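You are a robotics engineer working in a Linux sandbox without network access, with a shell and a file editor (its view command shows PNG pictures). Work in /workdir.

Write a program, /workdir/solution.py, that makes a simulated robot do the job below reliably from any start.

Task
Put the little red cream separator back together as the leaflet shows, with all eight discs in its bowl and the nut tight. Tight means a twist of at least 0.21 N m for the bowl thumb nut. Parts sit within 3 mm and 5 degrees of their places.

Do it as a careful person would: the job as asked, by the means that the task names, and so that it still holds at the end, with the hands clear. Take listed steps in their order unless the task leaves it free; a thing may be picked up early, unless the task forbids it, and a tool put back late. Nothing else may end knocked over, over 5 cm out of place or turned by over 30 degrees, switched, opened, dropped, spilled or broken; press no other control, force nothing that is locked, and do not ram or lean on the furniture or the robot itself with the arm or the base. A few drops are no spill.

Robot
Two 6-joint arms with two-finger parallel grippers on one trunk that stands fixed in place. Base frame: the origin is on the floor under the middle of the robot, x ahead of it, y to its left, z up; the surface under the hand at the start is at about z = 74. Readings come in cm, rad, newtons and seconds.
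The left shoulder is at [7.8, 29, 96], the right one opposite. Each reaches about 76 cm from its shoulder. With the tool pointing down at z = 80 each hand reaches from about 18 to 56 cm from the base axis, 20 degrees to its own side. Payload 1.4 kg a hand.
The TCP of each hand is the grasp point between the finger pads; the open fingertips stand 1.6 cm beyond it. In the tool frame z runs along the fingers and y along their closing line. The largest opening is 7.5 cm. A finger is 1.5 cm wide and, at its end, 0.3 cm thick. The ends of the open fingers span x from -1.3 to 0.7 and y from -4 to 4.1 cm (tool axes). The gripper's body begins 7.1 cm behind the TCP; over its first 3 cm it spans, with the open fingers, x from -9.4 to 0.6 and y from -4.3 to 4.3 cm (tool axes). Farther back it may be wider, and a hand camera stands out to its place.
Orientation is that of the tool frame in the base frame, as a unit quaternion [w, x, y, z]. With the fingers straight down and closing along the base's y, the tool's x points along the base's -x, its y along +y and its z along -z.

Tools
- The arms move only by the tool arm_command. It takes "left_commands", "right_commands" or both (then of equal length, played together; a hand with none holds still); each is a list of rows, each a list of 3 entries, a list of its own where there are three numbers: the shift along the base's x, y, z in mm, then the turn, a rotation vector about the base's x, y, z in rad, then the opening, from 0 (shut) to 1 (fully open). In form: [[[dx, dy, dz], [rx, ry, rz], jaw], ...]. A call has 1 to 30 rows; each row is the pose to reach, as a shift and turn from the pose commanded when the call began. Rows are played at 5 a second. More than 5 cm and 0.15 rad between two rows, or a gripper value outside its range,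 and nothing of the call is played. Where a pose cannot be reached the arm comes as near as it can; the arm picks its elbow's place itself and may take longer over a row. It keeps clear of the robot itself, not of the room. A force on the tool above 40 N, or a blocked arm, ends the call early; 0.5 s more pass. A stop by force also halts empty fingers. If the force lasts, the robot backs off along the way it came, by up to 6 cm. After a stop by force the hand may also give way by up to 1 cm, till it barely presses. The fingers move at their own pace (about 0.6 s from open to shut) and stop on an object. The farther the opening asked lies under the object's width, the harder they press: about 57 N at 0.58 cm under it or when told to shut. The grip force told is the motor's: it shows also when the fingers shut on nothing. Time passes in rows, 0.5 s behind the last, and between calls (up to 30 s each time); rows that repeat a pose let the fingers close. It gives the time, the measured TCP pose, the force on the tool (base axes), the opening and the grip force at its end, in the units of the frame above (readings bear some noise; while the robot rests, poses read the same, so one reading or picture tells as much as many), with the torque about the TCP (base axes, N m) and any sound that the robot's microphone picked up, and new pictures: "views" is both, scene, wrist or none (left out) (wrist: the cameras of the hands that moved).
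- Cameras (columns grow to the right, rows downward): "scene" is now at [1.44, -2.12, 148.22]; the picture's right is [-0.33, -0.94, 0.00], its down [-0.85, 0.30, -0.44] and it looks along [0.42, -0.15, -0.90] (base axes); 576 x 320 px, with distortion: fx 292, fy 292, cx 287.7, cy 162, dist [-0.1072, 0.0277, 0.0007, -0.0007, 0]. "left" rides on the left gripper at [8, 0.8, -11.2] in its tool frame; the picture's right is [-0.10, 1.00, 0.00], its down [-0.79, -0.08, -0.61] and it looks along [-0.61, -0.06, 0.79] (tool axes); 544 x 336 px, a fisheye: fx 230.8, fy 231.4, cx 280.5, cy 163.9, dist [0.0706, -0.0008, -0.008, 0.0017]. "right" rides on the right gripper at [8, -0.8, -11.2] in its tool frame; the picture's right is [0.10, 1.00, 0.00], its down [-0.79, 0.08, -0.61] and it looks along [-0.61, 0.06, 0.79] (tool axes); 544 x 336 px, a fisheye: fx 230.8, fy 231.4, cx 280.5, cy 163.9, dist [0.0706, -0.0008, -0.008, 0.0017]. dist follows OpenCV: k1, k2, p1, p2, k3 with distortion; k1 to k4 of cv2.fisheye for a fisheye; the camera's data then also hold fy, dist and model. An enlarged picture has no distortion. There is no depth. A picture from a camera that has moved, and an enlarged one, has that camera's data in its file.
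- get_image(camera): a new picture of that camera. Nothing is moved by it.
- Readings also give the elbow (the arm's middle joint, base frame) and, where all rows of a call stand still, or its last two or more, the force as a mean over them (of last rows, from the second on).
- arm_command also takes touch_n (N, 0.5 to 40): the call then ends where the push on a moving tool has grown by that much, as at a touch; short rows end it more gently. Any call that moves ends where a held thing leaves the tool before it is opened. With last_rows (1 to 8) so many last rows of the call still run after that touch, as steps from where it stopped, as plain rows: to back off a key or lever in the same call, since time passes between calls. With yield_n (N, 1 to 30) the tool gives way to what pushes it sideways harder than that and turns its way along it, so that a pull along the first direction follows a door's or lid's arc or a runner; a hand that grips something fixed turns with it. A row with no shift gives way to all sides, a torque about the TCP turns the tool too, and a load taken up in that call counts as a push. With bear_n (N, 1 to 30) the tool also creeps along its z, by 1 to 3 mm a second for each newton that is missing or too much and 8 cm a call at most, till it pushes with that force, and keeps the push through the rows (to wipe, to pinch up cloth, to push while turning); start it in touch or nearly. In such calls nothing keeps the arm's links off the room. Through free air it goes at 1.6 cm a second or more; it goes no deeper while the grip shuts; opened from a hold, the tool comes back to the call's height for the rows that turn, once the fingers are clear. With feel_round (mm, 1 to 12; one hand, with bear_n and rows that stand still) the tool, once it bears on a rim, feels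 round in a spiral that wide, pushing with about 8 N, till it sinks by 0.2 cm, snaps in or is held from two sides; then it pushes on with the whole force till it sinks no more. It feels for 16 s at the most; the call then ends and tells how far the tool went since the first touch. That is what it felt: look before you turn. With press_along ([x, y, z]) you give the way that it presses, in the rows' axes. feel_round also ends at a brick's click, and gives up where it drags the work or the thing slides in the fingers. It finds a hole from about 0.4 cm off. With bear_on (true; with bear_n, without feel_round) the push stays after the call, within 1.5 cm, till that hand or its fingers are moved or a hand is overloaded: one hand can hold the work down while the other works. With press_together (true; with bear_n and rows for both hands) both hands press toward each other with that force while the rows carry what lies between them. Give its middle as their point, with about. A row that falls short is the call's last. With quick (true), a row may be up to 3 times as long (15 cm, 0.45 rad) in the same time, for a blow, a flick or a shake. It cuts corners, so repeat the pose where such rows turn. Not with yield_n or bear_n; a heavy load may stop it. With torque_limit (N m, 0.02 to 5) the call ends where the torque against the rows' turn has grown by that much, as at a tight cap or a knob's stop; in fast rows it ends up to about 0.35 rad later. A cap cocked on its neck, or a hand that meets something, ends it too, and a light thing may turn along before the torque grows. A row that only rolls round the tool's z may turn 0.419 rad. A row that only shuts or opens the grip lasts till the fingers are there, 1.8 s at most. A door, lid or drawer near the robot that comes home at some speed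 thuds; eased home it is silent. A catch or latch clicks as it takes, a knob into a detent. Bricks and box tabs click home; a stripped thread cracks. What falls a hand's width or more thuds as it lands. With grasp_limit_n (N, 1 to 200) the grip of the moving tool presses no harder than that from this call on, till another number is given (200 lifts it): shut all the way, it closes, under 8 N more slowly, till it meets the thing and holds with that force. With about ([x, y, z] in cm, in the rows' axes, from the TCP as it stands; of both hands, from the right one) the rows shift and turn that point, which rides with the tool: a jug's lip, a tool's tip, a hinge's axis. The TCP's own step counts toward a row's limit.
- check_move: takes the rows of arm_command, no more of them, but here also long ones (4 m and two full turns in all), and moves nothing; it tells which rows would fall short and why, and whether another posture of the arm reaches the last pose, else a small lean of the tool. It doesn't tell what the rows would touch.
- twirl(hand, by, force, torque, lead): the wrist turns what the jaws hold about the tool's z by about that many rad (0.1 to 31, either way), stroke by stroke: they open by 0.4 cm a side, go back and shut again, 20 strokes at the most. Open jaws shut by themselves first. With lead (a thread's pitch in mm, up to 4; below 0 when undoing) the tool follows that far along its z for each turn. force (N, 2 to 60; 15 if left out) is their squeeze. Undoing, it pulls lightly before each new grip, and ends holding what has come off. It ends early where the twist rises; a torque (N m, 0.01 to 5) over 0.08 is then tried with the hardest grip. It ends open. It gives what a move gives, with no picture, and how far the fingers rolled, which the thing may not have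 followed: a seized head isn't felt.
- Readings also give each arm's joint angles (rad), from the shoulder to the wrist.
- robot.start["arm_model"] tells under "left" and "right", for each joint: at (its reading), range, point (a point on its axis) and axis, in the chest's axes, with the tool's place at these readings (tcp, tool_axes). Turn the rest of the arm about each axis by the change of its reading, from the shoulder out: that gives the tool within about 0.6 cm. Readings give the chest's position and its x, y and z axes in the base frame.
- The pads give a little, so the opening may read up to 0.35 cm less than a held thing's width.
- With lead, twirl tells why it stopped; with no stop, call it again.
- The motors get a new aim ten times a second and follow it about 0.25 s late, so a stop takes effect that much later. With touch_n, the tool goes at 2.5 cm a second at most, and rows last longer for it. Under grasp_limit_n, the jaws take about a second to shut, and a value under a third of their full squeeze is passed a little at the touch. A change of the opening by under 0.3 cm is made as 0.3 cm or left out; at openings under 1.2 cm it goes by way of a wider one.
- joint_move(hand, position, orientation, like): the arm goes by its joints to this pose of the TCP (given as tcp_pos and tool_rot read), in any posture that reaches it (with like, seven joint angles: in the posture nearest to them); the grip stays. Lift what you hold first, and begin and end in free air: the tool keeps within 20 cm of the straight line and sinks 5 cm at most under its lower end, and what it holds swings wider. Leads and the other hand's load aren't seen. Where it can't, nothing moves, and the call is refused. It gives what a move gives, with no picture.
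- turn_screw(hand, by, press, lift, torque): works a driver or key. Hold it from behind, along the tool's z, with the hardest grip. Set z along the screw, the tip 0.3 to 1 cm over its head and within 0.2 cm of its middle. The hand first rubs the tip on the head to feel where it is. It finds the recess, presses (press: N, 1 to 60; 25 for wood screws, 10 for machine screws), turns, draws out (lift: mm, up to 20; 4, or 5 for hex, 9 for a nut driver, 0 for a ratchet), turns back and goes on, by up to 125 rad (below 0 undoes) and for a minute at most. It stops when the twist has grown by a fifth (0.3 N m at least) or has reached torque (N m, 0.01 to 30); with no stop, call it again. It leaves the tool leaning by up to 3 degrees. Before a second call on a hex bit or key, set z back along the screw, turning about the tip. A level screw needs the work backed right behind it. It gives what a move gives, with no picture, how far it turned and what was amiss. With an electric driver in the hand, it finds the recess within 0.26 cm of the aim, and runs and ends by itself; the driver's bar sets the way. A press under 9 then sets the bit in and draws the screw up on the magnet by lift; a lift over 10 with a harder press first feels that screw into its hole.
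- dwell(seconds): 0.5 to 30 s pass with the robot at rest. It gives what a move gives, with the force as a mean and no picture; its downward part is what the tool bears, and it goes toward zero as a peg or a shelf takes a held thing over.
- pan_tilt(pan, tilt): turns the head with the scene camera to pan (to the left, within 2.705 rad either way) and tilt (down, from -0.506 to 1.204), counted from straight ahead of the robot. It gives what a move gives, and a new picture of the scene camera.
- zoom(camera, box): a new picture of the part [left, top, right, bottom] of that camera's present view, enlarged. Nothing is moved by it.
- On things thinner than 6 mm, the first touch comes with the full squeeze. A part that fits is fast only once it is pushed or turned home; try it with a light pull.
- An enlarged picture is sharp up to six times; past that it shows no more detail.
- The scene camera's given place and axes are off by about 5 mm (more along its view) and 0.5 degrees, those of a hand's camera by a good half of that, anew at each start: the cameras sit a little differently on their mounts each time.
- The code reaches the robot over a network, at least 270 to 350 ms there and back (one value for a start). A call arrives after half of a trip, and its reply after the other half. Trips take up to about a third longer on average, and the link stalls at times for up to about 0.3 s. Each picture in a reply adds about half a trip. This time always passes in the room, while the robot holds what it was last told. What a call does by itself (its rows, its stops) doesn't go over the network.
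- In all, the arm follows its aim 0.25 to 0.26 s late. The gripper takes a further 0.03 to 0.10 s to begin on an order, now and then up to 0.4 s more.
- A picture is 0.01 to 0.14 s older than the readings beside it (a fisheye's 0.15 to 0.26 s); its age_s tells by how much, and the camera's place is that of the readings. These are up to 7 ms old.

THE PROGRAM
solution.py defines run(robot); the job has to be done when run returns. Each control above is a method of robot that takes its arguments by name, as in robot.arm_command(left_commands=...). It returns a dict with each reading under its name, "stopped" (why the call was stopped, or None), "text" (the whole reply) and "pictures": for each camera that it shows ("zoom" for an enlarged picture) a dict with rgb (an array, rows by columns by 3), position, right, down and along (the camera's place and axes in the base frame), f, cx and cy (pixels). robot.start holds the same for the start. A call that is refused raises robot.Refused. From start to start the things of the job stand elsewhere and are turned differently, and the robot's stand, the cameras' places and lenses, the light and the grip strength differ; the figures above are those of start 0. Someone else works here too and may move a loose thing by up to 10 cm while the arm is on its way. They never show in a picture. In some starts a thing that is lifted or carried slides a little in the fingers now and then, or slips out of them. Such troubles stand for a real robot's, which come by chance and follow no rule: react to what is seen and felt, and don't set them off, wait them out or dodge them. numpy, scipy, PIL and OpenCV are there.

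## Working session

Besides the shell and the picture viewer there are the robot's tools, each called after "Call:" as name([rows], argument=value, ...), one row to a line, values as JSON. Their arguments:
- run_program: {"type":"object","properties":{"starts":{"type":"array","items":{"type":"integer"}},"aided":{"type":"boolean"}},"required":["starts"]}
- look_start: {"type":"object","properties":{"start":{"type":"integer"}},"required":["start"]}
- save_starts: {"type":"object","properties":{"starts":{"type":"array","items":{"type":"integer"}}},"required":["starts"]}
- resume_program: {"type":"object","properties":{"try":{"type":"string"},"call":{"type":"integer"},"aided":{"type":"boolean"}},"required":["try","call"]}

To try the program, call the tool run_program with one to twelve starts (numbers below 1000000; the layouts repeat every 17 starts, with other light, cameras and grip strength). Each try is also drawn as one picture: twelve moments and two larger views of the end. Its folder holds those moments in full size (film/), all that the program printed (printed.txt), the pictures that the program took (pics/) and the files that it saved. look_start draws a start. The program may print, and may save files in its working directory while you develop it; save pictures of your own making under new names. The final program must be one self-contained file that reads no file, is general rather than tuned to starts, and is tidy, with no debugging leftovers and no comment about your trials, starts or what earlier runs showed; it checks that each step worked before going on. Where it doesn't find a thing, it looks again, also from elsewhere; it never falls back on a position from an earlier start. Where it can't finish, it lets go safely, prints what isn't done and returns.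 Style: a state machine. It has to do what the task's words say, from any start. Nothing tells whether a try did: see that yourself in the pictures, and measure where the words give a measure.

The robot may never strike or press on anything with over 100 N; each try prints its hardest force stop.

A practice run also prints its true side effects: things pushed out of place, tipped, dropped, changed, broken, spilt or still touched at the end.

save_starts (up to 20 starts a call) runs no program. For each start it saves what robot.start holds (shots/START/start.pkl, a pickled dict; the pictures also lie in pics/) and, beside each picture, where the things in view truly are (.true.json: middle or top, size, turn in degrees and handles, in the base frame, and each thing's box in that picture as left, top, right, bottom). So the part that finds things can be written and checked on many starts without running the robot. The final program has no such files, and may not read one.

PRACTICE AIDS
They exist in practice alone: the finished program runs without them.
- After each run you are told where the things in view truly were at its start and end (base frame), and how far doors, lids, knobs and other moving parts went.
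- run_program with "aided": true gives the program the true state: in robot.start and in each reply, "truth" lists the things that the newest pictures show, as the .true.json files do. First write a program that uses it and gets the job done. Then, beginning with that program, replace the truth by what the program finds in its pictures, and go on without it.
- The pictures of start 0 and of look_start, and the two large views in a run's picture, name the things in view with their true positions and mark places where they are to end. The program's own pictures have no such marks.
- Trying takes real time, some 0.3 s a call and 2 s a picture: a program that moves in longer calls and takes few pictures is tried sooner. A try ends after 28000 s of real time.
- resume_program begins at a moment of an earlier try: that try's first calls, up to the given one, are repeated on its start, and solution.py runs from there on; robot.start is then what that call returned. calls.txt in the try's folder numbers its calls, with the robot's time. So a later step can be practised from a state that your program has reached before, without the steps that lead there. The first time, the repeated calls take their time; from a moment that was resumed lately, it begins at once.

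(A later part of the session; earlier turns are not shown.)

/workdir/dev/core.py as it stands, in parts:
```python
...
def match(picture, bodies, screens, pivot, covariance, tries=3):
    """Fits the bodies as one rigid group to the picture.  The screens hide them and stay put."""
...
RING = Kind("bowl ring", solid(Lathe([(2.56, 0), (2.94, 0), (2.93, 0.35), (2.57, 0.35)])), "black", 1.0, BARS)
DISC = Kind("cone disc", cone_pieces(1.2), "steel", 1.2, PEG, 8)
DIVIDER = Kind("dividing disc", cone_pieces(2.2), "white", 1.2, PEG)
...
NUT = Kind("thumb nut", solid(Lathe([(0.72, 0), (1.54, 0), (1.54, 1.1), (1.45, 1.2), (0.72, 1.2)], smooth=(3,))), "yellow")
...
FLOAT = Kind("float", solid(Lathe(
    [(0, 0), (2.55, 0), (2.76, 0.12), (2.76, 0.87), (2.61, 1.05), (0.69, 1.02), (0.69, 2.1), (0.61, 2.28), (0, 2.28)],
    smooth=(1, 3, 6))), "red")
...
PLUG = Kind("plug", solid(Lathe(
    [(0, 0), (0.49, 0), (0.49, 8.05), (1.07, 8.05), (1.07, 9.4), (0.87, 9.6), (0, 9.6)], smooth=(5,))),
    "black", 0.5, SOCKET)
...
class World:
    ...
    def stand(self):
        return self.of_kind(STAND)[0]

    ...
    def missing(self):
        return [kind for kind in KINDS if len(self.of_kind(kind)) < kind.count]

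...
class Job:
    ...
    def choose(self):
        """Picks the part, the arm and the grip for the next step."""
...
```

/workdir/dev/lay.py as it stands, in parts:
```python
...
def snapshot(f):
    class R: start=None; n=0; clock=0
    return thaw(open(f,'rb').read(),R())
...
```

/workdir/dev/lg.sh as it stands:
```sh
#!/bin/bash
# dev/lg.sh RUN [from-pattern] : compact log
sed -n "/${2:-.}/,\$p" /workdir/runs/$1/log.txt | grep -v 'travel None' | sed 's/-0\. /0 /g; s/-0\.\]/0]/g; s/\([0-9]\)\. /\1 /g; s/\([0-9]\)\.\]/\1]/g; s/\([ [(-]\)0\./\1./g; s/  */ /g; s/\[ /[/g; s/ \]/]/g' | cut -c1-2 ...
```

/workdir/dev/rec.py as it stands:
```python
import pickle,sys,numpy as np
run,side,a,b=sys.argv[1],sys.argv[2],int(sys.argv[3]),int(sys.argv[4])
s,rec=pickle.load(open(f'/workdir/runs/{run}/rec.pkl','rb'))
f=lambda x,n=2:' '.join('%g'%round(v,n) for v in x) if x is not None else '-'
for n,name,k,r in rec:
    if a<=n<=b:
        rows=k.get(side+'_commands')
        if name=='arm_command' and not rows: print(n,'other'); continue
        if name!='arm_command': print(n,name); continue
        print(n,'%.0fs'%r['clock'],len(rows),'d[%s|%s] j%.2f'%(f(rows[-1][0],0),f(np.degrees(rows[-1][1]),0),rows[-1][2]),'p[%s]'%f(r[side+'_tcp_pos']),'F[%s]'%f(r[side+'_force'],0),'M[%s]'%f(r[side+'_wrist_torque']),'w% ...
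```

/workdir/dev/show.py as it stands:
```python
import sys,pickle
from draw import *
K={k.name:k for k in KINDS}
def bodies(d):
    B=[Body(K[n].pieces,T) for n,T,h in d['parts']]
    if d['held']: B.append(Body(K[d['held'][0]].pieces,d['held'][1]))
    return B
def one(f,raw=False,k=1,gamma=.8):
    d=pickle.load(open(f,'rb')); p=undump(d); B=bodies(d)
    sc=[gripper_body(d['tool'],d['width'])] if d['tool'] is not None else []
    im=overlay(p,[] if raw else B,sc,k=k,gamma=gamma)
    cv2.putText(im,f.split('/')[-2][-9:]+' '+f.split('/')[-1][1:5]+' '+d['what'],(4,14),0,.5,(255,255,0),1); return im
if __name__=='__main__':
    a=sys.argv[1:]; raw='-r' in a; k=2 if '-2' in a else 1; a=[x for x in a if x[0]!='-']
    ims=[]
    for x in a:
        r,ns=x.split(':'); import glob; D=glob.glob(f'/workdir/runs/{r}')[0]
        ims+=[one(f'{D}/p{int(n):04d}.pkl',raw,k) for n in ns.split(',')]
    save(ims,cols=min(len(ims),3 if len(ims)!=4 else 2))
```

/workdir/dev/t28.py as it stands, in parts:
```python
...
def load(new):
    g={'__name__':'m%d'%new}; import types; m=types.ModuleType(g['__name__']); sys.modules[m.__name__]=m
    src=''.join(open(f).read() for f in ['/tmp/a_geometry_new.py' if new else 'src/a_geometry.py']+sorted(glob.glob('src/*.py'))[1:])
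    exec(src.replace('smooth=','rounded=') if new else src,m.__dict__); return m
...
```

```bash
cd /workdir; dev/lg.sh 027_start25 "== step 9" | cut -c1-190 | sed '/== step 12/,$d' | grep -v " room \| tower " | head -70
```

```text
== step 9 cone disc right cost .8 tilt 25 at [25.62 21.74 76.1]
 [255 635s] approach fit(.65/127 [-.05 -.01 .01] [0 0 0]) T[-.4 .66 0] t0 y-88.0
 [257 639s] descend [-.07 .09 .12] [-.1 .1 .3] F[0 0 2] g0
 [257 639s] at grip [-.07 .09 .12] [-.1 .1 .3]
 [258 642s] closed 4.50 F[1 3 1] g15
 [259 644s] lifted 4.50 F[-1 -5 -1] g15
 [261 650s] measure fit(.65/114 [-.05 -.02 .05] [.4 .6 0]) T[-.22 .89 -.12] t2 y-136.0
 [263 653s] measure fit(.68/114 [-.01 0 .01] [.2 .2 0]) T[-.26 .89 -.13] t1 y-136.0
 [266 662s] aim .12 .72 [-.07 .09 -.07] [.2 0 0]
 [267 664s] descend 2.38 [-.04 -.09 2.31] [-.2 .2 0] F[1 0 2] g15
 [268 665s] descend 1.32 [-.1 -.08 1.23] [0 .2 0] F[1 0 0] g15
 [271 670s] verify .61 .00 [-.04 -.02 .06] [-.1 .1 0] T[-.26 .81 .01] t0 y-136.0 z[86.9, 88.2]
== step 10 dividing disc right cost .0 tilt 15 at [41.24 6.1 76.1]
 [274 680s] approach fit(.83/150 [-.03 .02 .02] [0 .1 0]) T[-.33 .79 0] t0 y-88.0
 [276 685s] descend [.08 .04 -.14] [-.2 .2 -.2] F[-4 -5 1] g0
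 [276 685s] at grip [.08 .04 -.14] [-.2 .2 -.2]
 [277 687s] closed 4.84 F[-2 -2 -1] g15
 [278 689s] lifted 4.84 F[-5 -5 -1] g15
 [280 695s] measure fit(.53/143 [-.01 -.01 .03] [-2.9 5.6 0]) T[-.26 .88 -.1] t6 y-108.0
 [282 700s] measure fit(.50/143 [.05 .03 -.03] [0 .2 0]) T[-.31 .87 -.02] t0 y-109.0
 [282 700s] aim .03 .46 [-.01 -.03 -.01] [.1 -.5 0]
 [283 704s] descend 2.00 [.05 .05 2.27] [.3 -.7 0] F[0 0 1] g15
 [284 705s] descend 1.42 [.12 0 1.86] [.5 -.9 0] F[4 2 4] g15
 [287 709s] verify .66 .00 [0 -.04 .1] [0 .1 0] T[-.3 .84 -.11] t0 y-111.0 z[87.3, 89.5]
 [291 722s] calibrate left True 1
 [293 728s] calibrate left True 2
== step 11 bowl hood left cost 2.4 tilt 35 at [51.77 15.45 74.9]
 [295 735s] approach fit(.74/221 [.19 .25 -.07] [-.2 -.5 0]) T[-.46 .75 0] t0 y178.0
 [297 740s] descend [.03 -.07 .02] [0 .2 .1] F[-1 -1 1] g0
 [297 740s] at grip [.03 -.07 .02] [0 .2 .1]
 [298 742s] closed 5.73 F[-2 0 1] g21
 [299 744s] lifted 5.73 F[1 0 -2] g21
 [301 749s] measure fit(.75/188 [-.07 .07 -.04] [-.1 .1 0]) T[-.29 .78 -.08] t1 y149.0
 [305 756s] measure fit(.67/188 [-.01 .01 .01] [0 0 0]) T[-.28 .79 -.02] t1 y149.0
 [306 760s] aim .18 .61 [-.02 -.03 .01] [0 .1 0]
 [307 762s] descend 2.30 [0 .02 2.74] [-.3 -.2 0] F[1 0 0] g21
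 [308 764s] descend -.50 [-.02 .04 .24] [-.5 -.3 0] F[1 -1 0] g21
 [311 769s] verify .82 .00 [.02 .14 .06] [.6 0 0] T[-.3 .77 -.07] t1 y150.0 z[84.1, 90.2]
```

```bash
cd /workdir/dev; cat > t31.py <<'EOF'
exec(open('/workdir/dev/lay.py').read())
for s in (17,18,19,20,21,23,25,26,27,30,31,33):
    f=sorted(glob.glob(f'/workdir/runs/027_start{s}/s*choose.bin'))[0]; job=snapshot(f); w=job.world; S=w.stand.position
    print(s,f[-22:],[k.name for k in w.missing()],' '.join('%s(%.0f,%.0f)%s'%(p.kind.name[:6].strip(),*(p.position-S)[:2],'' if p.holder or not p.kind.holder else '!') for p in w.parts if p.kind in(DISC,NUT,PLUG,RING,DIVIDER,FLOAT)))
EOF
OMP_NUM_THREADS=1 python3 t31.py; head -12 ../runs/027_start20/log.txt | cut -c1-200; ls ../runs/027_start20/pics | head -12
```

```text
17 t17/s0006_0-choose.bin [] dividi(1,21) thumb(-1,38) plug(10,-22) cone d(-6,30) cone d(-14,30) cone d(-6,22) cone d(-6,14) cone d(-6,38) bowl r(9,21) cone d(-14,22) cone d(-14,14) float(12,-1) cone d(23,-22)!
18 t18/s0006_0-choose.bin [] plug(10,-22) dividi(1,22) bowl r(9,22) cone d(-15,29) thumb(-2,37) cone d(-7,29) cone d(-7,21) cone d(-15,21) cone d(-7,37) cone d(-14,13) cone d(-7,13) float(11,-13) cone d(24,-10)!
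19 t19/s0006_0-choose.bin [] plug(10,-22) thumb(3,39) dividi(1,22) cone d(-6,30) cone d(-6,22) bowl r(9,22) cone d(-6,38) cone d(-14,14) cone d(-14,22) cone d(-6,14) float(10,-13) cone d(-13,30)! cone d(22,-9)!
20 t20/s0006_0-choose.bin [] cone d(-7,13) plug(10,-22) cone d(-7,29) dividi(1,22) cone d(-7,21) cone d(-7,37) thumb(-0,32) cone d(-14,13) bowl r(9,22) cone d(-14,21) float(10,-13) cone d(-14,30)! cone d(23,-7)!
21 t21/s0007_0-choose.bin [] plug(10,-22) cone d(-14,14) dividi(1,22) cone d(-6,30) cone d(-6,22) cone d(-7,14) cone d(-6,38) thumb(1,33) cone d(-14,30) cone d(-14,22) float(10,-13) bowl r(9,22) cone d(-14,38)
23 t23/s0007_0-choose.bin [] cone d(-7,22) plug(10,-22) cone d(-14,13) cone d(-7,30) cone d(-7,38) thumb(2,39) cone d(-14,22) cone d(-14,30) cone d(-7,14) dividi(1,22) bowl r(9,22) float(10,-13) cone d(-14,38)
25 t25/s0007_0-choose.bin [] dividi(1,22) plug(10,-22) thumb(-1,28) cone d(-7,21) cone d(-7,13) cone d(-7,29) cone d(-15,21) cone d(-7,37) cone d(-14,13) bowl r(9,22) float(10,-13) cone d(-14,29)! cone d(-15,37)
26 t26/s0006_0-choose.bin [] plug(10,-22) cone d(-7,22) thumb(-1,31) cone d(-7,30) dividi(1,22) bowl r(9,22) cone d(-7,14) cone d(-7,38) cone d(-14,13) cone d(-14,30) cone d(-14,22) float(10,-13) cone d(24,-12)!
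27 t27/s0007_0-choose.bin [] cone d(-6,22) cone d(-6,38) cone d(-6,30) plug(10,-22) thumb(-0,36) dividi(1,22) cone d(-14,14) cone d(-14,30) bowl r(9,21) cone d(-14,22) cone d(-6,14) float(10,-13) cone d(-14,38)
30 t30/s0007_0-choose.bin [] plug(10,-22) cone d(-6,30) thumb(2,40) cone d(-6,38) cone d(-6,22) cone d(-14,30) cone d(-14,14) dividi(1,22) bowl r(9,22) cone d(-6,14) cone d(-14,22) float(10,-13) cone d(-14,38)
31 t31/s0006_0-choose.bin [] cone d(-6,22) plug(10,-22) dividi(1,22) cone d(-14,22) cone d(-14,14) cone d(-14,30) cone d(-6,38) cone d(-6,30) cone d(-14,38) thumb(-1,40) bowl r(9,22) cone d(-6,14) float(10,-13)
33 t33/s0009_0-choose.bin [] plug(10,-22) cone d(-7,22) cone d(-7,30) thumb(1,31) cone d(-14,14) cone d(-7,38) cone d(-14,30) dividi(1,22) cone d(-14,22) bowl r(9,22) cone d(-6,14) float(10,-13) cone d(25,-12)!
-> survey
  [9 38s] calibrate right True 1
  [11 44s] calibrate right True 2
== step 0 bowl base right cost 0.0 tilt 15 at [47.98 -4.7  74.89]
  [13 50s] approach fit(0.66/350 [-0.25  0.06  0.13] [0.2 0.6 0.1]) T[0.32 0.3  0.21] t0 y-89.0
  [15 54s] descend [-0.11  0.01 -0.15] [-0.1  0.3  0.1] F[4. 4. 0.] g0
  [15 54s] at grip [-0.11  0.01 -0.15] [-0.1  0.3  0.1]
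  [16 57s] closed 1.36 F[-2. -1.  0.] g32
  [17 59s] lifted 1.36 F[-1. -2. -2.] g32
  [19 65s] tower fit(0.68/383 [ 0.03 -0.02 -0.07] [ 0.1  0.4 -0.2])
  [19 65s] measure fit(0.59/282 [-0.    0.    0.03] [-0.2 -0.4 -0. ]) T[ 0.42  0.34 -0.04] t1 y-98.0
  [19 65s] room [4.76 6.53] [0.78 0.69]
000_left.json
000_left.png
000_right.json
000_right.png
000_scene.json
000_scene.png
004_scene.json
004_scene.png
005_zoom.json
005_zoom.png
006_zoom.json
006_zoom.png
```

```bash
cd /workdir; ls runs/027_start20/pics | head -20 | tr '\n' ' '; head -8 runs/027_start20/calls.txt; python3 -c "
import cv2,numpy as np,glob
fs=sorted(glob.glob('runs/027_start20/pics/00[3-7]*.png'))[:4]; print(fs)
ims=[cv2.imread(f) for f in fs]
cv2.imwrite('dev/out/a.png',np.vstack([np.hstack(ims[:2]),np.hstack(ims[2:4])]))"
```

```text
000_left.json 000_left.png 000_right.json 000_right.png 000_scene.json 000_scene.png 004_scene.json 004_scene.png 005_zoom.json 005_zoom.png 006_zoom.json 006_zoom.png 007_zoom.json 007_zoom.png 010_zoom.json 010_zoom.png 011_right.json 011_right.png 014_right.json 014_right.png 1 4.1 s arm_command
2 8.9 s arm_command
3 10.4 s pan_tilt
4 11.0 s zoom
5 11.6 s zoom
6 12.1 s zoom
7 37.8 s arm_command
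8 38.1 s zoom
['runs/027_start20/pics/004_scene.png', 'runs/027_start20/pics/005_zoom.png', 'runs/027_start20/pics/006_zoom.png', 'runs/027_start20/pics/007_zoom.png']
```

View /workdir/dev/out/a.png

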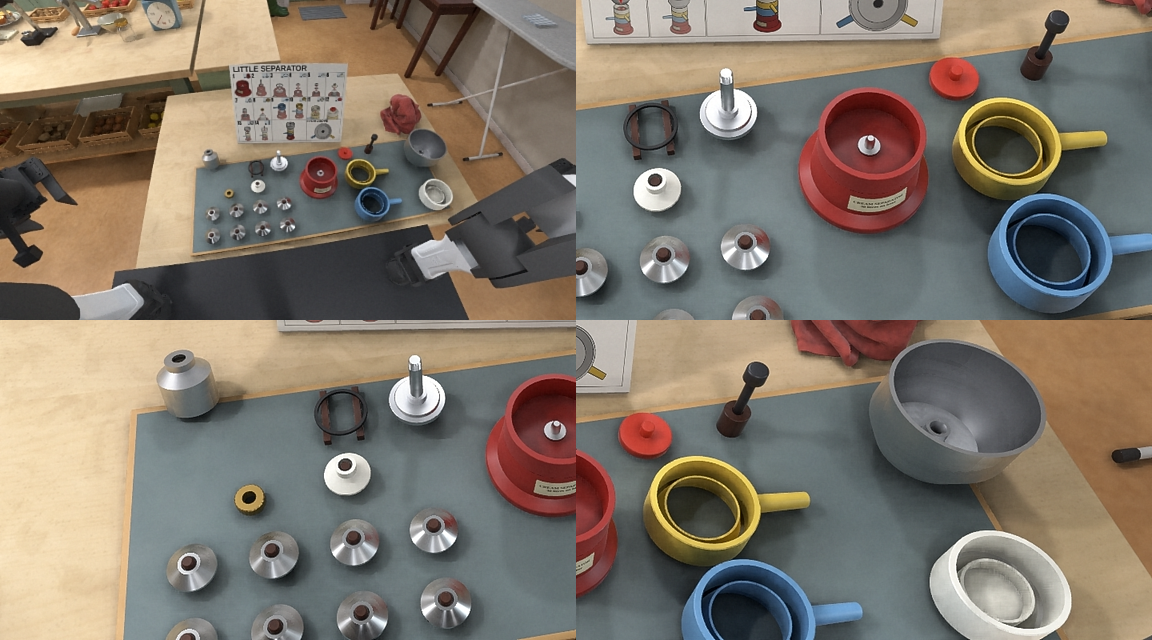

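```bash
cd /workdir; dev/lg.sh 027_start25 "== step 8" | cut -c1-170 | sed '/== step 9/,$d' | grep -v " room " | head -90
```

```text
== step 8 cone disc right cost 1.5 tilt 30 at [33.13 21.93 76.1]
 [168 434s] approach fit(.58/135 [-.08 -.02 -.01] [0 0 0]) T[-.41 .68 0] t0 y-88.0
 [170 438s] descend [.11 .16 .19] [.3 -.3 -.2] F[0 1 1] g0
 [172 443s] at grip [-.14 -.29 -.45] [-.3 .2 .1]
 [173 445s] closed 4.62 F[0 0 1] g10
 [174 448s] lifted 4.58 F[-1 1 -1] g15
 [176 454s] tower fit(.71/253 [0 -.04 .01] [-.1 .1 0]) fit(.65/189 [-.01 0 0] [0 .1 0]) fit(.67/112 [-.02 -.01 0] [-.2 .2 0])
 [176 454s] measure fit(.69/108 [-.05 .02 .04] [-1.8 9.7 -.1]) T[-.2 .89 -.09] t9 y-130.0
 [178 461s] tower fit(.67/235 [-.02 .04 0] [-.1 0 0]) fit(.69/142 [-.01 .02 -.01] [0 0 0]) fit(.47/121 [-.02 0 -.01] [-.1 .1 0])
 [178 461s] measure fit(.67/108 [0 0 .01] [.1 .1 0]) T[-.19 .88 -.05] t1 y-131.0
 [181 469s] aim .17 .48 [-.01 .03 .1] [.1 -.1 0]
 [182 471s] descend 2.77 [.03 -.04 2.8] [-.1 .3 0] F[-1 -1 1] g15
 [183 473s] descend 1.49 [1.05 .38 2.69] [1 -2.4 0] F[0 1 6] g15
 [183 473s] setback does not go onto its seat
 [185 476s] tower fit(.67/247 [.02 .01 0] [0 0 0]) fit(.68/139 [-.02 0 -.01] [.1 0 0]) fit(.54/121 [-.01 0 -.01] [0 .1 0])
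 [185 476s] measure fit(.67/106 [0 0 .01] [-.3 2.4 -.1]) T[-.22 .93 -.1] t3 y-132.0
 [188 485s] aim .13 3.27 [.03 .13 -.03] [.2 .2 0]
 [189 485s] tower fit(.67/231 [.02 -.02 0] [0 .1 0]) fit(.66/148 [-.02 0 -.01] [0 -.1 0]) fit(.56/119 [-.01 0 -.01] [0 .1 0])
 [189 485s] measure fit(.63/106 [-.01 0 0] [0 .2 0]) T[-.22 .89 -.02] t0 y-132.0
 [191 491s] aim .12 .22 [-.02 -.05 .06] [.1 -.1 0]
 [192 493s] descend 2.77 [-.07 -.06 2.72] [-.1 .1 0] F[0 1 2] g14
 [193 494s] descend 1.53 [1.01 .37 2.73] [1.3 -2.8 0] F[1 2 4] g14
 [193 494s] setback does not go onto its seat
 [195 498s] tower fit(.68/239 [-.02 .05 .01] [-.1 .1 .1]) fit(.67/146 [-.02 .02 0] [0 -.1 0]) fit(.59/120 [-.01 0 0] [0 0 0])
 [195 498s] measure fit(.64/106 [0 0 .01] [0 .8 0]) T[-.19 .88 -.06] t1 y-132.0
 [198 506s] aim .21 1.05 [-.02 .11 .04] [.2 -.2 0]
 [199 508s] descend 2.77 [.02 -.02 2.7] [0 .2 0] F[2 1 1] g14
 [200 510s] descend 1.55 [.99 .43 2.72] [1.3 -2.4 0] F[0 0 3] g13
 [200 510s] setback does not go onto its seat
 [202 513s] tower fit(.68/235 [.01 -.04 .02] [0 .1 0]) fit(.68/144 [-.02 -.01 0] [.1 0 0]) fit(.56/118 [-.01 -.01 0] [0 .1 0])
 [202 513s] measure fit(.63/106 [-.02 0 .01] [0 .6 0]) T[-.1 .93 -.03] t1 y-133.0
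 [205 522s] aim .11 1.23 [.13 .08 .1] [.1 0 0]
 [206 524s] descend 2.77 [.01 -.07 2.67] [-.3 .2 0] F[0 0 3] g13
 [207 526s] descend 1.57 [.94 .36 2.69] [1 -2.5 0] F[-2 0 5] g14
 [207 526s] setback does not go onto its seat
 [209 529s] tower fit(.70/240 [.05 -.03 .02] [0 0 0]) fit(.70/145 [-.01 0 0] [.1 0 0]) fit(.57/118 [0 0 -.01] [0 0 0])
 [209 529s] measure fit(.63/106 [0 0 0] [-.1 .6 0]) T[-.11 .88 .01] t1 y-133.0
 [212 537s] aim .21 1.44 [.03 .14 .16] [.1 .1 0]
 [213 539s] descend 2.77 [.02 -.05 2.81] [-.1 .2 0] F[0 0 1] g13
 [214 541s] descend 1.57 [.85 .37 2.67] [1.2 -2.6 0] F[0 0 5] g13
 [214 541s] setback does not go onto its seat
 [216 544s] tower fit(.69/234 [-.01 -.01 -.01] [0 0 0]) fit(.71/137 [.06 .02 .03] [.1 .2 0]) fit(.52/117 [.02 .01 .01] [-.2 .3 0])
 [216 544s] measure fit(.62/106 [-.02 -.01 .01] [-.1 .7 0]) T[-.06 .88 .03] t1 y-134.0
 [219 553s] aim .16 .86 [-.02 .1 .13] [0 0 0]
 [220 555s] descend 2.77 [-.11 -.01 2.64] [-.2 .3 0] F[1 -1 1] g13
 [221 557s] descend 1.58 [.71 .39 2.68] [1.1 -2.3 0] F[-1 0 2] g13
 [221 557s] setback does not go onto its seat
 [223 560s] tower fit(.68/236 [.01 -.01 -.01] [0 -.1 0]) fit(.68/144 [-.01 0 -.01] [0 -.1 0]) fit(.57/117 [-.01 .01 -.01] [0 0 0])
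 [223 560s] measure fit(.61/106 [-.02 -.01 0] [.1 .2 0]) T[-.07 .9 -.05] t0 y-134.0
 [226 569s] aim .25 .80 [-.09 -.04 -.12] [-.1 .3 0]
 [227 571s] descend 2.77 [-.08 -.05 2.63] [0 .2 0] F[1 0 1] g12
 [228 572s] descend 1.59 [.98 .41 2.71] [1.3 -2.6 0] F[-1 0 6] g12
 [228 572s] setback does not go onto its seat
 [230 576s] tower fit(.67/236 [0 .02 -.02] [0 0 0]) fit(.67/146 [-.02 .01 -.01] [0 -.1 0]) fit(.57/117 [-.02 .01 -.01] [0 -.1 0])
 [230 576s] measure fit(.60/106 [-.01 0 0] [0 .2 0]) T[-.14 .91 -.05] t0 y-134.0
 [233 585s] aim .19 .89 [0 .13 .09] [.2 -.4 0]
 [234 587s] descend 2.77 [.93 .31 3.78] [.8 -2.4 0] F[0 -1 5] g13
 [234 587s] setback does not go onto its seat
 [236 589s] tower fit(.67/233 [0 .03 0] [0 .1 0]) fit(.69/145 [-.02 0 0] [0 -.1 0]) fit(.57/117 [-.01 .01 -.01] [0 0 0])
 [236 589s] measure fit(.63/105 [.01 0 -.04] [-.9 4.6 -.3]) T[-.17 .94 -.04] t4 y-136.0
 [239 598s] aim .15 5.18 [.03 0 0] [.1 0 0]
 [240 598s] tower fit(.67/203 [-.01 .02 .02] [0 0 0]) fit(.61/171 [-.03 0 .01] [0 0 0]) fit(.60/116 [-.01 .01 -.01] [0 0 0])
 [240 598s] measure fit(.65/105 [.02 -.01 0] [0 .2 0]) T[-.15 .93 -.01] t1 y-136.0
 [240 598s] aim .05 .30 [.04 .03 0] [0 -.3 0]
 [241 601s] descend 2.77 [.09 -.05 2.65] [-.1 .1 0] F[0 0 2] g12
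 [242 603s] descend 1.58 [.87 .34 2.63] [1 -2.4 0] F[0 -1 4] g13
 [242 603s] setback does not go onto its seat
 [244 606s] tower fit(.69/212 [.01 -.05 -.01] [0 0 0]) fit(.65/147 [-.01 -.01 0] [0 .1 0]) fit(.58/114 [-.01 0 -.01] [0 0 0])
 [244 606s] measure fit(.62/105 [.04 .02 .01] [.3 .3 0]) T[-.21 .88 -.03] t1 y-136.0
 [247 615s] aim .12 .81 [-.05 .05 -.02] [0 0 0]
 [248 618s] descend 2.77 [-.04 -.07 2.78] [-.1 0 0] F[0 0 1] g12
 [249 619s] descend 1.61 [-.06 -.06 1.58] [0 0 0] F[0 0 1] g12
 [252 624s] tower fit(.68/191 [.01 0 .01] [0 0 0]) fit(.63/190 [-.02 .01 .01] [0 0 0]) fit(.43/55 [-.02 0 -.01] [-.1 -.1 0])
 [252 624s] verify .57 .00 [-.03 -.01 .05] [-.1 .2 0] T[-.27 .8 .01] t0 y-136.0 z[86.6, 87.8]
```

```bash
cd /workdir; python3 dev/rec.py 027_start25 right 181 184; python3 - <<'EOF'
import pickle
s,rec=pickle.load(open('/workdir/runs/027_start25/rec.pkl','rb'))
for n,name,k,r in rec:
    if n in(181,182,183,184,185,234):
        t=r.get('truth') or []
        if isinstance(t,dict): t=sum([v if isinstance(v,list) else [v] for v in t.values()],[])
        print(n,name,[(x['name'][:9],x['centre'],x.get('tilt')) for x in t if 'centre' in x and (x['name'] in('bowl base','separator stand') or 'disc' in x['name'] and x['centre'][2]>86.6)])
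print([r for n,name,k,r in rec if n==183][0]['text'][:1500])
EOF
```

```text
181 469s 8 d[-0 0 -1|-0 0 -0] j0.00 p[39.64 -15.38 90.7] F[-0 -0 2] M[-0.03 0.11 0.01] w4.58 q[0.44 0.03 2.18 0.3 1.66 0.08]  
182 471s 6 d[0 0 -18|0 -0 -0] j0.00 p[39.67 -15.43 88.94] F[-1 -1 1] M[-0.03 0.02 0.05] w4.58 q[0.44 0.06 2.22 0.23 1.66 0.08]  
183 473s 4 d[-0 -0 -13|0 -0 0] j0.00 p[40.75 -15.05 88.77] F[-0 1 6] M[0.03 0.04 -0.03] w4.58 q[0.44 0.08 2.23 0.15 1.66 0.08]  
184 476s 11 d[0 -0 32|-0 0 -0] j0.00 p[39.68 -15.55 90.38] F[3 2 -2] M[0.01 -0.03 -0.03] w4.56 q[0.44 0.04 2.17 0.31 1.67 0.08]  
181 arm_command [('separator', [40.3, -14.7, 79.4], 0), ('bowl base', [40.3, -14.7, 86.2], 0), ('cone disc', [40.2, -14.7, 86.8], 0), ('cone disc', [40.4, -14.6, 91.6], 0)]
182 arm_command [('separator', [40.3, -14.7, 79.4], 0), ('bowl base', [40.3, -14.7, 86.2], 0), ('cone disc', [40.3, -14.7, 86.8], 0), ('cone disc', [40.4, -14.6, 89.8], 0)]
183 arm_command [('separator', [40.3, -14.7, 79.4], 0), ('bowl base', [40.9, -14.4, 86.3], 8), ('cone disc', [40.9, -14.4, 86.9], 8), ('cone disc', [41.4, -14.1, 89.9], 1)]
184 arm_command [('separator', [40.3, -14.7, 79.4], 0), ('bowl base', [40.3, -14.7, 86.2], 0), ('cone disc', [40.2, -14.7, 86.8], 0), ('cone disc', [40.4, -14.7, 91.2], 3)]
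185 zoom [('separator', [40.3, -14.7, 79.4], 0), ('bowl base', [40.3, -14.7, 86.2], 0), ('cone disc', [40.2, -14.7, 86.8], 0), ('cone disc', [40.4, -14.7, 91.2], 3)]
234 arm_command [('separator', [40.3, -14.7, 79.4], 0), ('bowl base', [40.6, -14.5, 86.2], 4), ('cone disc', [40.6, -14.5, 86.8], 4), ('cone disc', [41.4, -14.3, 90.9], 1)]
clock: 473.0
left_tcp_pos: [25.95, 46.76, 104.02]
left_tool_rot: [0.177, -0.336, 0.923, 0.065]
left_force: [0.3, 0.4, -0.6]
left_wrist_torque: [-0.01, -0.01, 0.0]
left_width: 7.5
left_grip_force: 0.1
left_joint angles: [-0.696, -0.201, 0.0, 1.768, 1.194, 1.574, 0.002]
left_elbow: [3.5, 27.91, 121.9]
right_tcp_pos: [40.75, -15.05, 88.77]
right_tool_rot: [0.332, -0.152, 0.93, 0.043]
right_force: [-0.4, 0.6, 5.6]
right_wrist_torque: [0.03, 0.04, -0.03]
right_width: 4.58
right_grip_force: 14.9
right_joint angles: [0.438, 0.077, 0.0, 2.234, 0.152, 1.663, 0.08]
right_elbow: [9.72, -28.29, 122.31]
right joints allow a turn about the tool's z of: [1.92, -2.269]
chest position: [-0.02, 0.0, 96.01]
chest axes: [[1.0, 0.0, 0.0001], [0.0, 1.0, 0.0], [-0.0001, 0.0, 1.0]]
head pan, tilt: [-0.148, 1.002]
```

```bash
cd /workdir; cat > dev/ins.py <<'EOF'
import re,sys,glob,numpy as np
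MOUTH={0:1.4,1:.7,**{2+k:6.2-.388*k for k in range(8)},10:3.1,11:3.4,12:.3,13:.7,14:.7,15:.7,16:1.1,17:.7,18:2.4}
for f in sorted(glob.glob(f'/workdir/runs/{sys.argv[1]}_*/log.txt')):
    out=[]; L=open(f).read().split('\n')
    for i,l in enumerate(L):
        m=re.match(r'== step (\d+) (.*) (left|right) cost .* tilt (\d+)',l)
        if m: k=int(m[1]); out.append(' |%d%s%s'%(k,m[3][0],m[4]))
        m=re.match(r'\s+\[\d+ \d+s\] descend (-?[\d.]+) \[([^\]]*)\]',l)
        if m and 'setback does not go' in L[i+1]:
            v=np.array(m[2].split(),float); out.append(' %.1f/%.1f'%(v[2]-MOUTH[k],np.hypot(*v[:2])))
    print(f.split('/')[-2][-7:],''.join(out))
EOF
python3 dev/ins.py 027
```

```text
start17  |0l25 |1l25 |2l25 |3l25 |4l25 -1.4/1.4 -1.4/1.6 |5l25 |6l25
start18  |0l25 |1l25 |2l25 -1.6/1.5 |3l25 -2.8/0.8 |4l25 |5l25
start19  |0r30 |1l30 |1l30 |2r15 |3r10 |4r15
start20  |0r15 |1r25 |2r15 |3r10 |4r10
start21  |0l30 |1l35 |2r15 |3r15 -1.5/1.5 |4r20 -2.5/1.0 |5r15 |6r35 |7r25 |8l30 |9l30 |10l30 |11l35 |11l35 |11l35 |12l30
start23  |0r15 |1r35 |2r15 |3r10 |4r10 |5r10 |6r15 |7r10 -1.6/0.1 -1.4/0.0 -1.3/0.0 |8r30 -1.2/1.0 |9r20 |10r15 |11r35 |12r40 |13r10 |14r15 |15r15 |16r20 |16r15 |17r35 -0.0/0.4 |18r40 0.0/0.2 0.1/0.1 0.0/0.1 -0.1/0.1
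start25  |0r10 |1r35 |2r15 -2.1/1.7 |3r10 |4r10 |5r10 |6r15 |7r10 |8r30 -1.2/1.1 -1.1/1.1 -1.2/1.1 -1.2/1.0 -1.2/0.9 -1.2/0.8 -1.2/1.1 -0.1/1.0 -1.2/0.9 |9r25 |10r15 |11l35 |12r20 |13r10 |14r15 |15r15 |16r20 |17r35 |18r40
start26  |0r15 |1r25 |2r15 |3r10 |4r10 |5r10
start27  |0r15 |1r30 |1r30 |2r15 |3r10 |4r10 |5r10 |6r15 |7r10 -1.6/0.3 -1.4/0.2 -1.3/0.1 -1.3/0.1 -1.4/0.2 |8r30 |9r25 -1.2/0.8 |10r10 |11r35 |12r30 |13r5 |14r10 |14r15 |15r10 |16r20 |17r35 |18r40 0.0/0.1 0.1/0.1 0.1/0.1 0.1/0.1 0.1/0.1 0.1/0.1 0.1/0.2 0.1/0.1 0.1/0.1 0.1/0.3 -0.2/0.3 -0.0/0.3
start30  |0l25 |1l25 |2l25 |3l25 |4l25 -0.1/0.4 -1.3/1.5 |5l25 -1.0/1.4 |6l25 |7l25 |8l25 -1.2/1.1 -1.2/1.2 -1.2/0.9 -1.3/1.2 -1.3/1.0 |9l25 -1.3/0.7 |10l25 |11l30 |12l25
start31  |0r25 |1l45 |1r20 |2r15 |3r15 |4r15 -1.5/1.3 |5r15 |6r30 |7r20 |8r45 |8r45 |9r35 -1.1/0.9 -1.1/1.0 -1.1/1.0 |10r30 -1.1/0.5 -1.1/0.5 |11r50 |12l45
start33  |0l35 |1l35 |2r25 |3r20 |4r30 -1.4/1.3 |5r20
```

```bash
cd /workdir; dev/lg.sh 027_start21 "== step 11" | cut -c1-200 | grep -v " room \|elsewhere\|closely"; echo; dev/lg.sh 027_start31 "== step 12" | cut -c1-200 | grep -v " room \|elsewhere\|closely"
```

```text
== step 11 bowl hood left cost 2.4 tilt 35 at [51.19 30.45 74.9]
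 [247 636s] approach fit(.72/219 [.1 0 -.01] [-.1 -.2 0]) T[-.42 -.15 0] t0 y-15.0
 [249 641s] descend [.27 .22 .03] [-.1 -.4 .3] F[1 -1 1] g0
 [251 646s] at grip [.16 .05 .04] [.1 -.1 .2]
 [252 650s] closed .00 F[0 0 0] g15
 [252 650s] setback can't be gripped
== step 11 bowl hood left cost 2.8 tilt 35 at [51.22 30.45 74.9]
 [256 659s] approach fit(.03/221 [.59 1.61 -.01] [-12.1 6.5 0]) T[-6.32 -.25 0] t0 y-15.0
 [256 659s] setback is not where it was
-> look_around
 [258 665s] around True T[-6.32 -.25 0] t0 y-15.0
== step 11 bowl hood left cost 2.8 tilt 35 at [45.31 30.26 74.9]
 [260 671s] approach fit(.75/219 [.12 .08 .04] [0 -.3 0]) T[-.47 -.1 0] t0 y-15.0
 [262 676s] descend [.03 -.01 .07] [0 -.2 0] F[-2 1 2] g0
 [262 676s] at grip [.03 -.01 .07] [0 -.2 0]
 [263 678s] closed 5.69 F[-1 0 0] g22
 [264 681s] lifted 5.69 F[0 1 -2] g23
 [266 687s] tower fit(.72/178 [-.02 -.04 -.01] [.1 -.1 0]) fit(.73/130 [-.02 .03 .01] [-.1 0 0]) fit(.57/131 [-.02 .02 .03] [0 0 0])
 [266 687s] measure fit(.71/186 [-.04 .04 -.01] [.2 .2 0]) T[-.42 .04 -.02] t1 y-94.0
 [268 690s] tower fit(.67/255 [.02 -.01 .03] [.1 0 0]) fit(.79/110 [-.01 .03 .02] [-.1 0 0]) fit(.40/32 [-.01 .01 -.03] [-.2 -.1 0])
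 [268 690s] measure fit(.71/186 [0 0 0] [-.1 0 0]) T[-.44 .01 -.05] t1 y-94.0
 [271 699s] aim .09 .41 [.18 .03 .22] [.1 -.2 0]
 [272 701s] descend 2.30 [-.06 -.07 2.59] [-.3 -.1 0] F[1 -2 1] g22
 [273 703s] descend -.50 [.11 -.09 .17] [-.4 -.4 0] F[5 -4 2] g22
 [276 708s] tower fit(.81/78 [-.03 .02 -.06] [.1 0 0]) fit(.62/86 [-.01 .02 0] [-.1 .1 0]) fit(.00/0 [0 0 0] [0 0 0])
 [276 708s] verify .80 .00 [.11 .14 .13] [1.6 -.9 0] T[-.36 -.03 -.03] t2 y-94.0 z[84.1, 90.3]
== step 12 thumb nut left cost 5.3 tilt 30 at [47.41 22.69 74.9]
 [278 715s] approach fit(.72/79 [-.03 .05 -.01] [.1 0 0]) base[46 -10 86.2] t0 y-116.0 hood[46.1 -10 87.2] t2 y-94.0
 [280 719s] descend [-.06 .03 -.04] [0 .2 0] F[-5 0 3] g0
 [280 719s] at grip [-.06 .03 -.04] [0 .2 0]
 [281 722s] closed 2.83 F[0 0 0] g21
 [282 724s] lifted 2.83 F[-2 0 -3] g21
 [283] SOUND heard: thud, thud
 [283] STOP stopped in row 11 (left hand): the held thing left the tool; the commanded pose is now the measured one
-> recover
 [283 728s] setback keeps slipping out of the fingers
-> look_around
 [287 736s] around False base[46 -10 86.2] t0 y-116.0 hood[46.1 -10 87.2] t2 y-94.0
FAILURE the thumb nut is not found
END separator stand [46.0, -10.0, 79.4] t0 y-90.0; bowl base [46.0, -10.0, 86.2] t0 y-116.0; bowl ring [46.0, -9.9, 83.9] t0 y-55.0; bowl hood [46.1, -10.0, 87.2] t2 y-94.0; skim milk spout [33.5, -28
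END separator stand [46.0, -10.0, 79.4] t0 y-90.0; bowl base [46.0, -10.0, 86.2] t0 y-116.0; bowl ring [46.0, -9.9, 83.9] t0 y-55.0; bowl hood [46.1, -10.0, 87.2] t2 y-94.0; skim milk spout [33.5, -28
END separator stand [46.0, -10.0, 79.4] t0 y-90.0; bowl base [46.0, -10.0, 86.2] t0 y-116.0; bowl ring [46.0, -9.9, 83.9] t0 y-55.0; bowl hood [46.1, -10.0, 87.2] t2 y-94.0; skim milk spout [33.5, -28
FAILURE the thumb nut is not found

== step 12 thumb nut left cost 11.4 tilt 45 at [50.39 24.42 74.9]
 [331 815s] approach fit(.76/75 [-.05 .37 .25] [.3 -.5 .1]) base[51.1 -15 86.2] t0 y76.0 hood[51 -15.1 87.1] t1 y55.0
 [333 820s] descend [-.19 -.01 -.16] [.1 .4 -.3] F[-1 0 1] g0
 [334 822s] at grip [.05 -.06 .04] [.1 -.3 -.4]
 [335 824s] closed 2.79 F[-2 1 0] g26
 [336 826s] lifted 2.79 F[-1 0 -2] g26
 [338 833s] tower fit(.80/119 [.02 -.07 .11] [.1 0 0]) fit(.75/121 [.08 .06 .01] [-.1 0 0]) fit(.78/205 [-.05 .01 .03] [-.1 -.2 0])
 [338 833s] measure fit(.65/59 [0 .02 -.2] [.5 .5 0])
 [340 837s] tower fit(.81/99 [-.07 -.07 -.03] [.1 -.1 0]) fit(.76/101 [.04 .02 -.01] [0 -.2 0]) fit(.76/202 [-.02 0 0] [-.1 -.1 0])
 [340 837s] measure fit(.48/62 [-.05 .06 .03] [2.2 2 0])
 [342 845s] aim .09 3.04 [.03 .02 -.02] [.1 .1 0]
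 [343 845s] tower fit(.82/86 [-.05 .01 -.04] [.2 -.1 0]) fit(.74/85 [.04 .03 0] [.1 -.2 0]) fit(.75/203 [-.01 .01 0] [0 -.1 0])
 [343 845s] measure fit(.48/63 [0 .02 0] [0 .2 0])
 [346 855s] aim .15 .22 [.04 .01 .12] [-.3 0 0]
 [347 857s] descend -.50 [.16 -.13 .06] [-.8 -1 0] F[4 -2 2] g26
 [348] SOUND heard: thud
 [350 861s] tower fit(.79/37 [.01 .03 -.05] [0 .1 0]) fit(.00/0 [0 0 0] [0 0 0]) fit(.70/159 [.06 .04 -.05] [.3 -.3 0])
 [350 861s] verify [0 0 0] [0 0 0] base[51.1 -15 86.2] t0 y77.0 hood[51 -15 87.1] t0 y55.0
 [352 865s] tower fit(.00/0 [0 0 0] [0 0 0]) fit(.00/0 [0 0 0] [0 0 0]) fit(.74/86 [.04 -.02 .01] [.4 -.2 0])
 [352 865s] verify [0 0 0] [0 0 0] base[51.1 -15 86.2] t0 y77.0 hood[51 -15 87.1] t0 y55.0
 [352 865s] setback is not seen on its seat
-> look_around
 [354 872s] around False base[51.1 -15 86.2] t0 y77.0 hood[51 -15 87.1] t0 y55.0
FAILURE the thumb nut is not found
END separator stand [51.0, -15.0, 79.4] t0 y-90.0; bowl base [51.1, -15.0, 86.2] t0 y77.0; bowl ring [51.1, -14.9, 83.9] t0 y-65.0; bowl hood [51.0, -15.0, 87.1] t0 y55.0; skim milk spout [38.5, -33.0
END separator stand [51.0, -15.0, 79.4] t0 y-90.0; bowl base [51.1, -15.0, 86.2] t0 y77.0; bowl ring [51.1, -14.9, 83.9] t0 y-65.0; bowl hood [51.0, -15.0, 87.1] t0 y55.0; skim milk spout [38.5, -33.0
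END separator stand [51.0, -15.0, 79.4] t0 y-90.0; bowl base [51.1, -15.0, 86.2] t0 y77.0; bowl ring [51.1, -14.9, 83.9] t0 y-65.0; bowl hood [51.0, -15.0, 87.1] t0 y55.0; skim milk spout [38.5, -33.0
FAILURE the thumb nut is not found
```

```bash
cd /workdir/dev; python3 show.py 027_start31:343,350,352 ; python3 rec.py 027_start31 left 346 349; ls ../runs/027_start31/film | tr '\n' ' '
```

```text
346 855s 9 d[-2 0 -5|0 0 -0] j0.00 p[50.7 -15.05 94.52] F[2 -2 0] M[0.03 0.05 0.01] w2.79 q[0.78 0.92 0.84 0.53 1.5 -0.09]  
347 857s 5 d[1 -0 -14|-0 -0 0] j0.00 p[50.92 -15.19 93.67] F[4 -2 2] M[0.07 -0.01 0] w2.79 q[0.78 0.9 0.93 0.43 1.5 -0.09]  
348 858s 2 d[-0 -0 0|0 -0 -0] j0.57 p[50.83 -15.16 93.47] F[2 -1 0] M[0.03 0.01 0.04] w4.28 q[0.78 0.9 0.93 0.43 1.5 -0.09]  
349 861s 9 d[1 -1 38|-1 -1 0] j0.57 p[50.89 -15.18 97.22] F[-3 3 -2] M[-0.02 0.03 0.07] w4.28 q[0.78 0.89 0.8 0.55 1.5 -0.08]  
00_0s.png 01_54s.png 02_96s.png 03_139s.png 04_201s.png 05_280s.png 06_350s.png 07_481s.png 08_661s.png 09_822s.png 10_924s.png 11_928s.png 
```

View /workdir/dev/out/a.png

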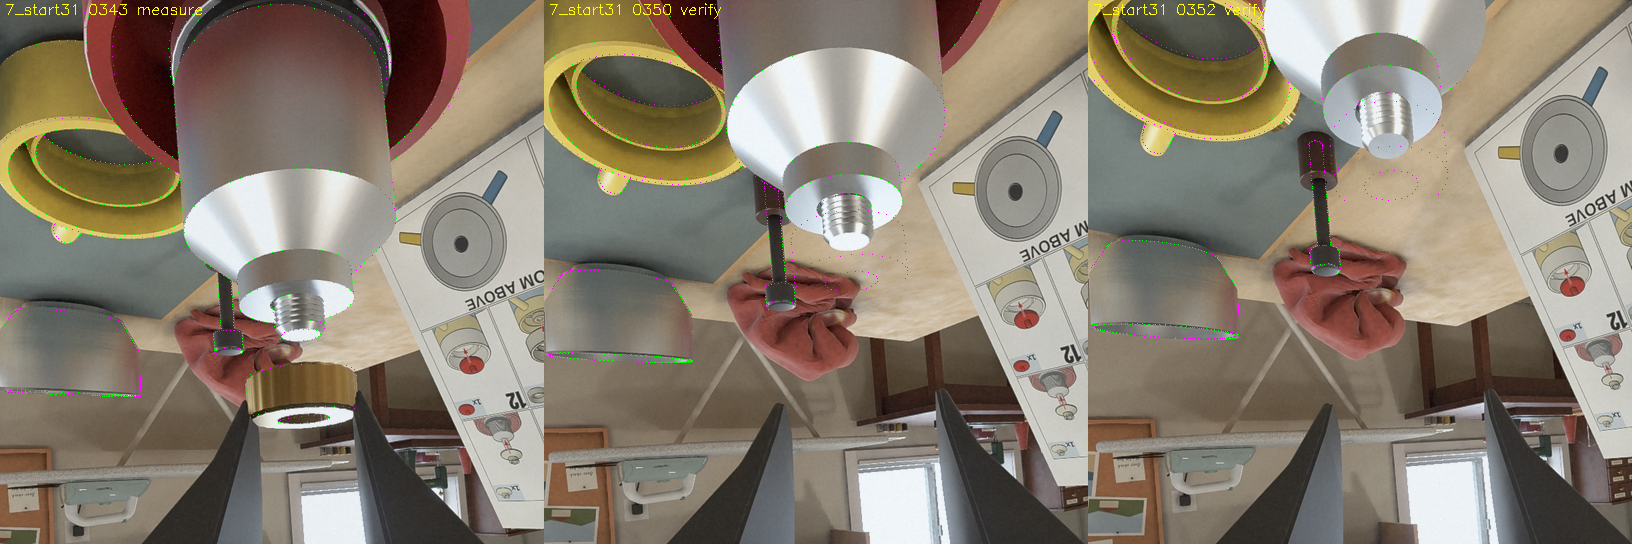

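```bash
cd /workdir; dev/lg.sh 027_start25 "== step 12" | sed '/== step 13/,$d' | grep -v " room \| tower " | sed 's/ base\[[^]]*\]/ b/; s/ hood\[[^]]*\]/ h/' | cut -c1-140 | tail -62
```

```text
 [319 796s] closed 2.98 F[1 1 0] g21
 [320 798s] lifted 2.98 F[-1 -2 -2] g21
 [322 803s] measure fit(.58/56 [-.01 0 .04] [.2 -.7 0])
 [324 806s] measure fit(.58/56 [-.01 -.01 .01] [0 .1 0])
 [327 814s] aim .22 .68 [.06 .13 .22] [.2 -.3 0]
 [328 816s] descend -.50 [-.03 -.05 .06] [0 0 0] F[0 0 4] g26
 [331 820s] verify .62 .00 [-.04 0 .07] [.2 -.5 0] b t0 y79.0 h t0 y150.0
-> brace
 [331 820s] brace left 85.00
 [339 841s] hover fit(.81/145 [-.11 -.1 .09] [.1 .5 .1]) fit(.79/171 [-.07 .07 -.02] [-.9 0 -.1]) b t0 y79.0 h t0 y150.0
 [350 854s] hover fit(.71/61 [0 .11 -.05] [-.1 .1 0]) fit(.64/102 [.01 -.09 -.01] [-.2 0 0]) b t0 y79.0 h t0 y150.0
 [352 858s] at grip [-.01 .05 -.16] [.3 .1 .2]
 [353 860s] closed 5.79 [0 .02 -.18] [.3 0 .1] F[-1 1 0] g26
 [354 862s] descend [.11 -.1 -.21] [-1.1 -.9 .2] F[-4 6 6] g26
 [354 862s] stroke right 19 15.00
-> reach_nut
 [357 870s] verify .60 .00 [.01 -.03 .06] [.5 .2 0] b t0 y79.0 h t2 y151.0
 [357 870s] turns .00 -.06
-> screw
 [359 875s] closed 2.96 -.01 -.01 -.08 F[0 0 0] g26
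 [360 885s] twist 18 2.83 .01 -.03 .08 [.02 -.07 -.16] [-.1 -.2 .7] F[-6 -4 0] g26
 [364 897s] closed 2.83 -.04 -.04 -.01 F[-1 0 -1] g21
 [365 908s] twist 18 2.83 -.08 .09 .05 [.12 -.24 -.1] [.3 -.2 .3] F[4 2 4] g21
 [369 919s] closed 2.83 -.03 .01 -.01 F[1 1 2] g21
 [370 928s] twist 18 2.83 .03 .16 .08 [.1 -.28 -.09] [.1 -.5 .3] F[-1 -2 1] g21
 [374 939s] closed 2.83 -.01 .01 -.02 F[1 0 1] g21
 [375 947s] twist 18 2.83 .02 .06 .04 [.11 -.21 -.1] [.1 -.1 .6] F[-1 -2 1] g20
-> reach_nut
 [379 958s] verify .65 .00 [.06 -.14 -.22] [1 .4 0] b t0 y76.0 h t2 y151.0
 [379 958s] turns 2.00 .22
-> screw
 [383 968s] closed 2.83 -.02 -.04 .01 F[-3 0 0] g21
 [384 976s] twist 18 2.83 -.01 .05 .04 [.08 -.22 -.19] [.3 -.3 .4] F[-2 -1 2] g21
 [390 992s] closed 2.85 .01 .07 -.02 F[2 0 1] g21
 [391 1002s] twist 18 2.83 .03 .08 -.01 [.1 -.25 -.28] [-.1 -.3 .3] F[-2 -1 1] g27
 [395 1014s] closed 2.83 -.08 .02 .08 F[6 2 2] g26
 [396 1021s] twist 18 2.83 -.01 .04 .05 [.21 -.35 -.16] [.2 -.2 -.1] F[-1 -2 1] g26
 [400 1033s] closed 2.83 -.03 .04 -.01 F[-1 1 -1] g21
 [401 1040s] twist 18 2.82 -.03 .02 .04 [.19 -.24 -.19] [0 -.2 .3] F[0 -1 1] g26
-> reach_nut
 [405 1051s] verify .63 .00 [.07 -.12 -.48] [.8 .3 0] b t0 y72.0 h t2 y151.0
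 [405 1051s] turns 4.00 .48
-> screw
 [408 1059s] closed 2.85 -.01 -.01 .00 F[-2 0 0] g21
 [409 1070s] twist 18 2.83 -.02 .00 .03 [.16 -.47 -.29] [.1 -.4 -.1] F[-3 -1 0] g27
 [413 1082s] closed 2.81 -.05 .06 .00 F[3 1 2] g26
 [414 1092s] twist 18 2.81 .02 .02 .08 [.23 -.39 -.08] [.1 -.4 .2] F[-1 -2 2] g26
 [418 1104s] closed 2.81 -.01 .07 -.03 F[2 1 1] g21
 [419 1112s] twist 18 2.81 -.01 -.12 .05 [.21 -.38 -.11] [.2 -.5 .3] F[-6 -4 0] g21
 [425 1128s] closed 2.83 .01 -.01 .03 F[0 0 0] g21
 [426] STOP stopped in row 26 (right hand): the torque grew by the amount asked; the commanded pose is now the measured one
 [426 1139s] twist 17 2.82 -.06 .04 -.08 [.19 -.36 -.36] [-.1 -.5 2.9] F[2 1 1] g27
-> reach_nut
 [432 1152s] verify .67 .00 [.06 -.09 -.72] [.6 -.1 0] b t0 y68.0 h t0 y152.0
 [432 1152s] turns 5.97 .72
-> tighten
 [436 1162s] closed 2.95 .00 -.03 .01 F[0 0 0] g54
 [437] STOP stopped in row 23 (right hand): the torque grew by the amount asked; the commanded pose is now the measured one
 [437 1172s] twist 4 2.95 .06 -.02 -.08 [.17 -.2 -.15] [.1 -.6 2.2] F[-2 0 0] g54
 [441 1179s] closed 2.98 .01 .00 .00 F[0 1 -1] g54
 [442] STOP stopped in row 4 (right hand): the torque grew by the amount asked; the commanded pose is now the measured one
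 [442 1181s] twist 0 2.98 .00 -.03 -.10 [-.06 0 -.1] [.1 -.4 -1.4] F[0 1 -1] g54
```

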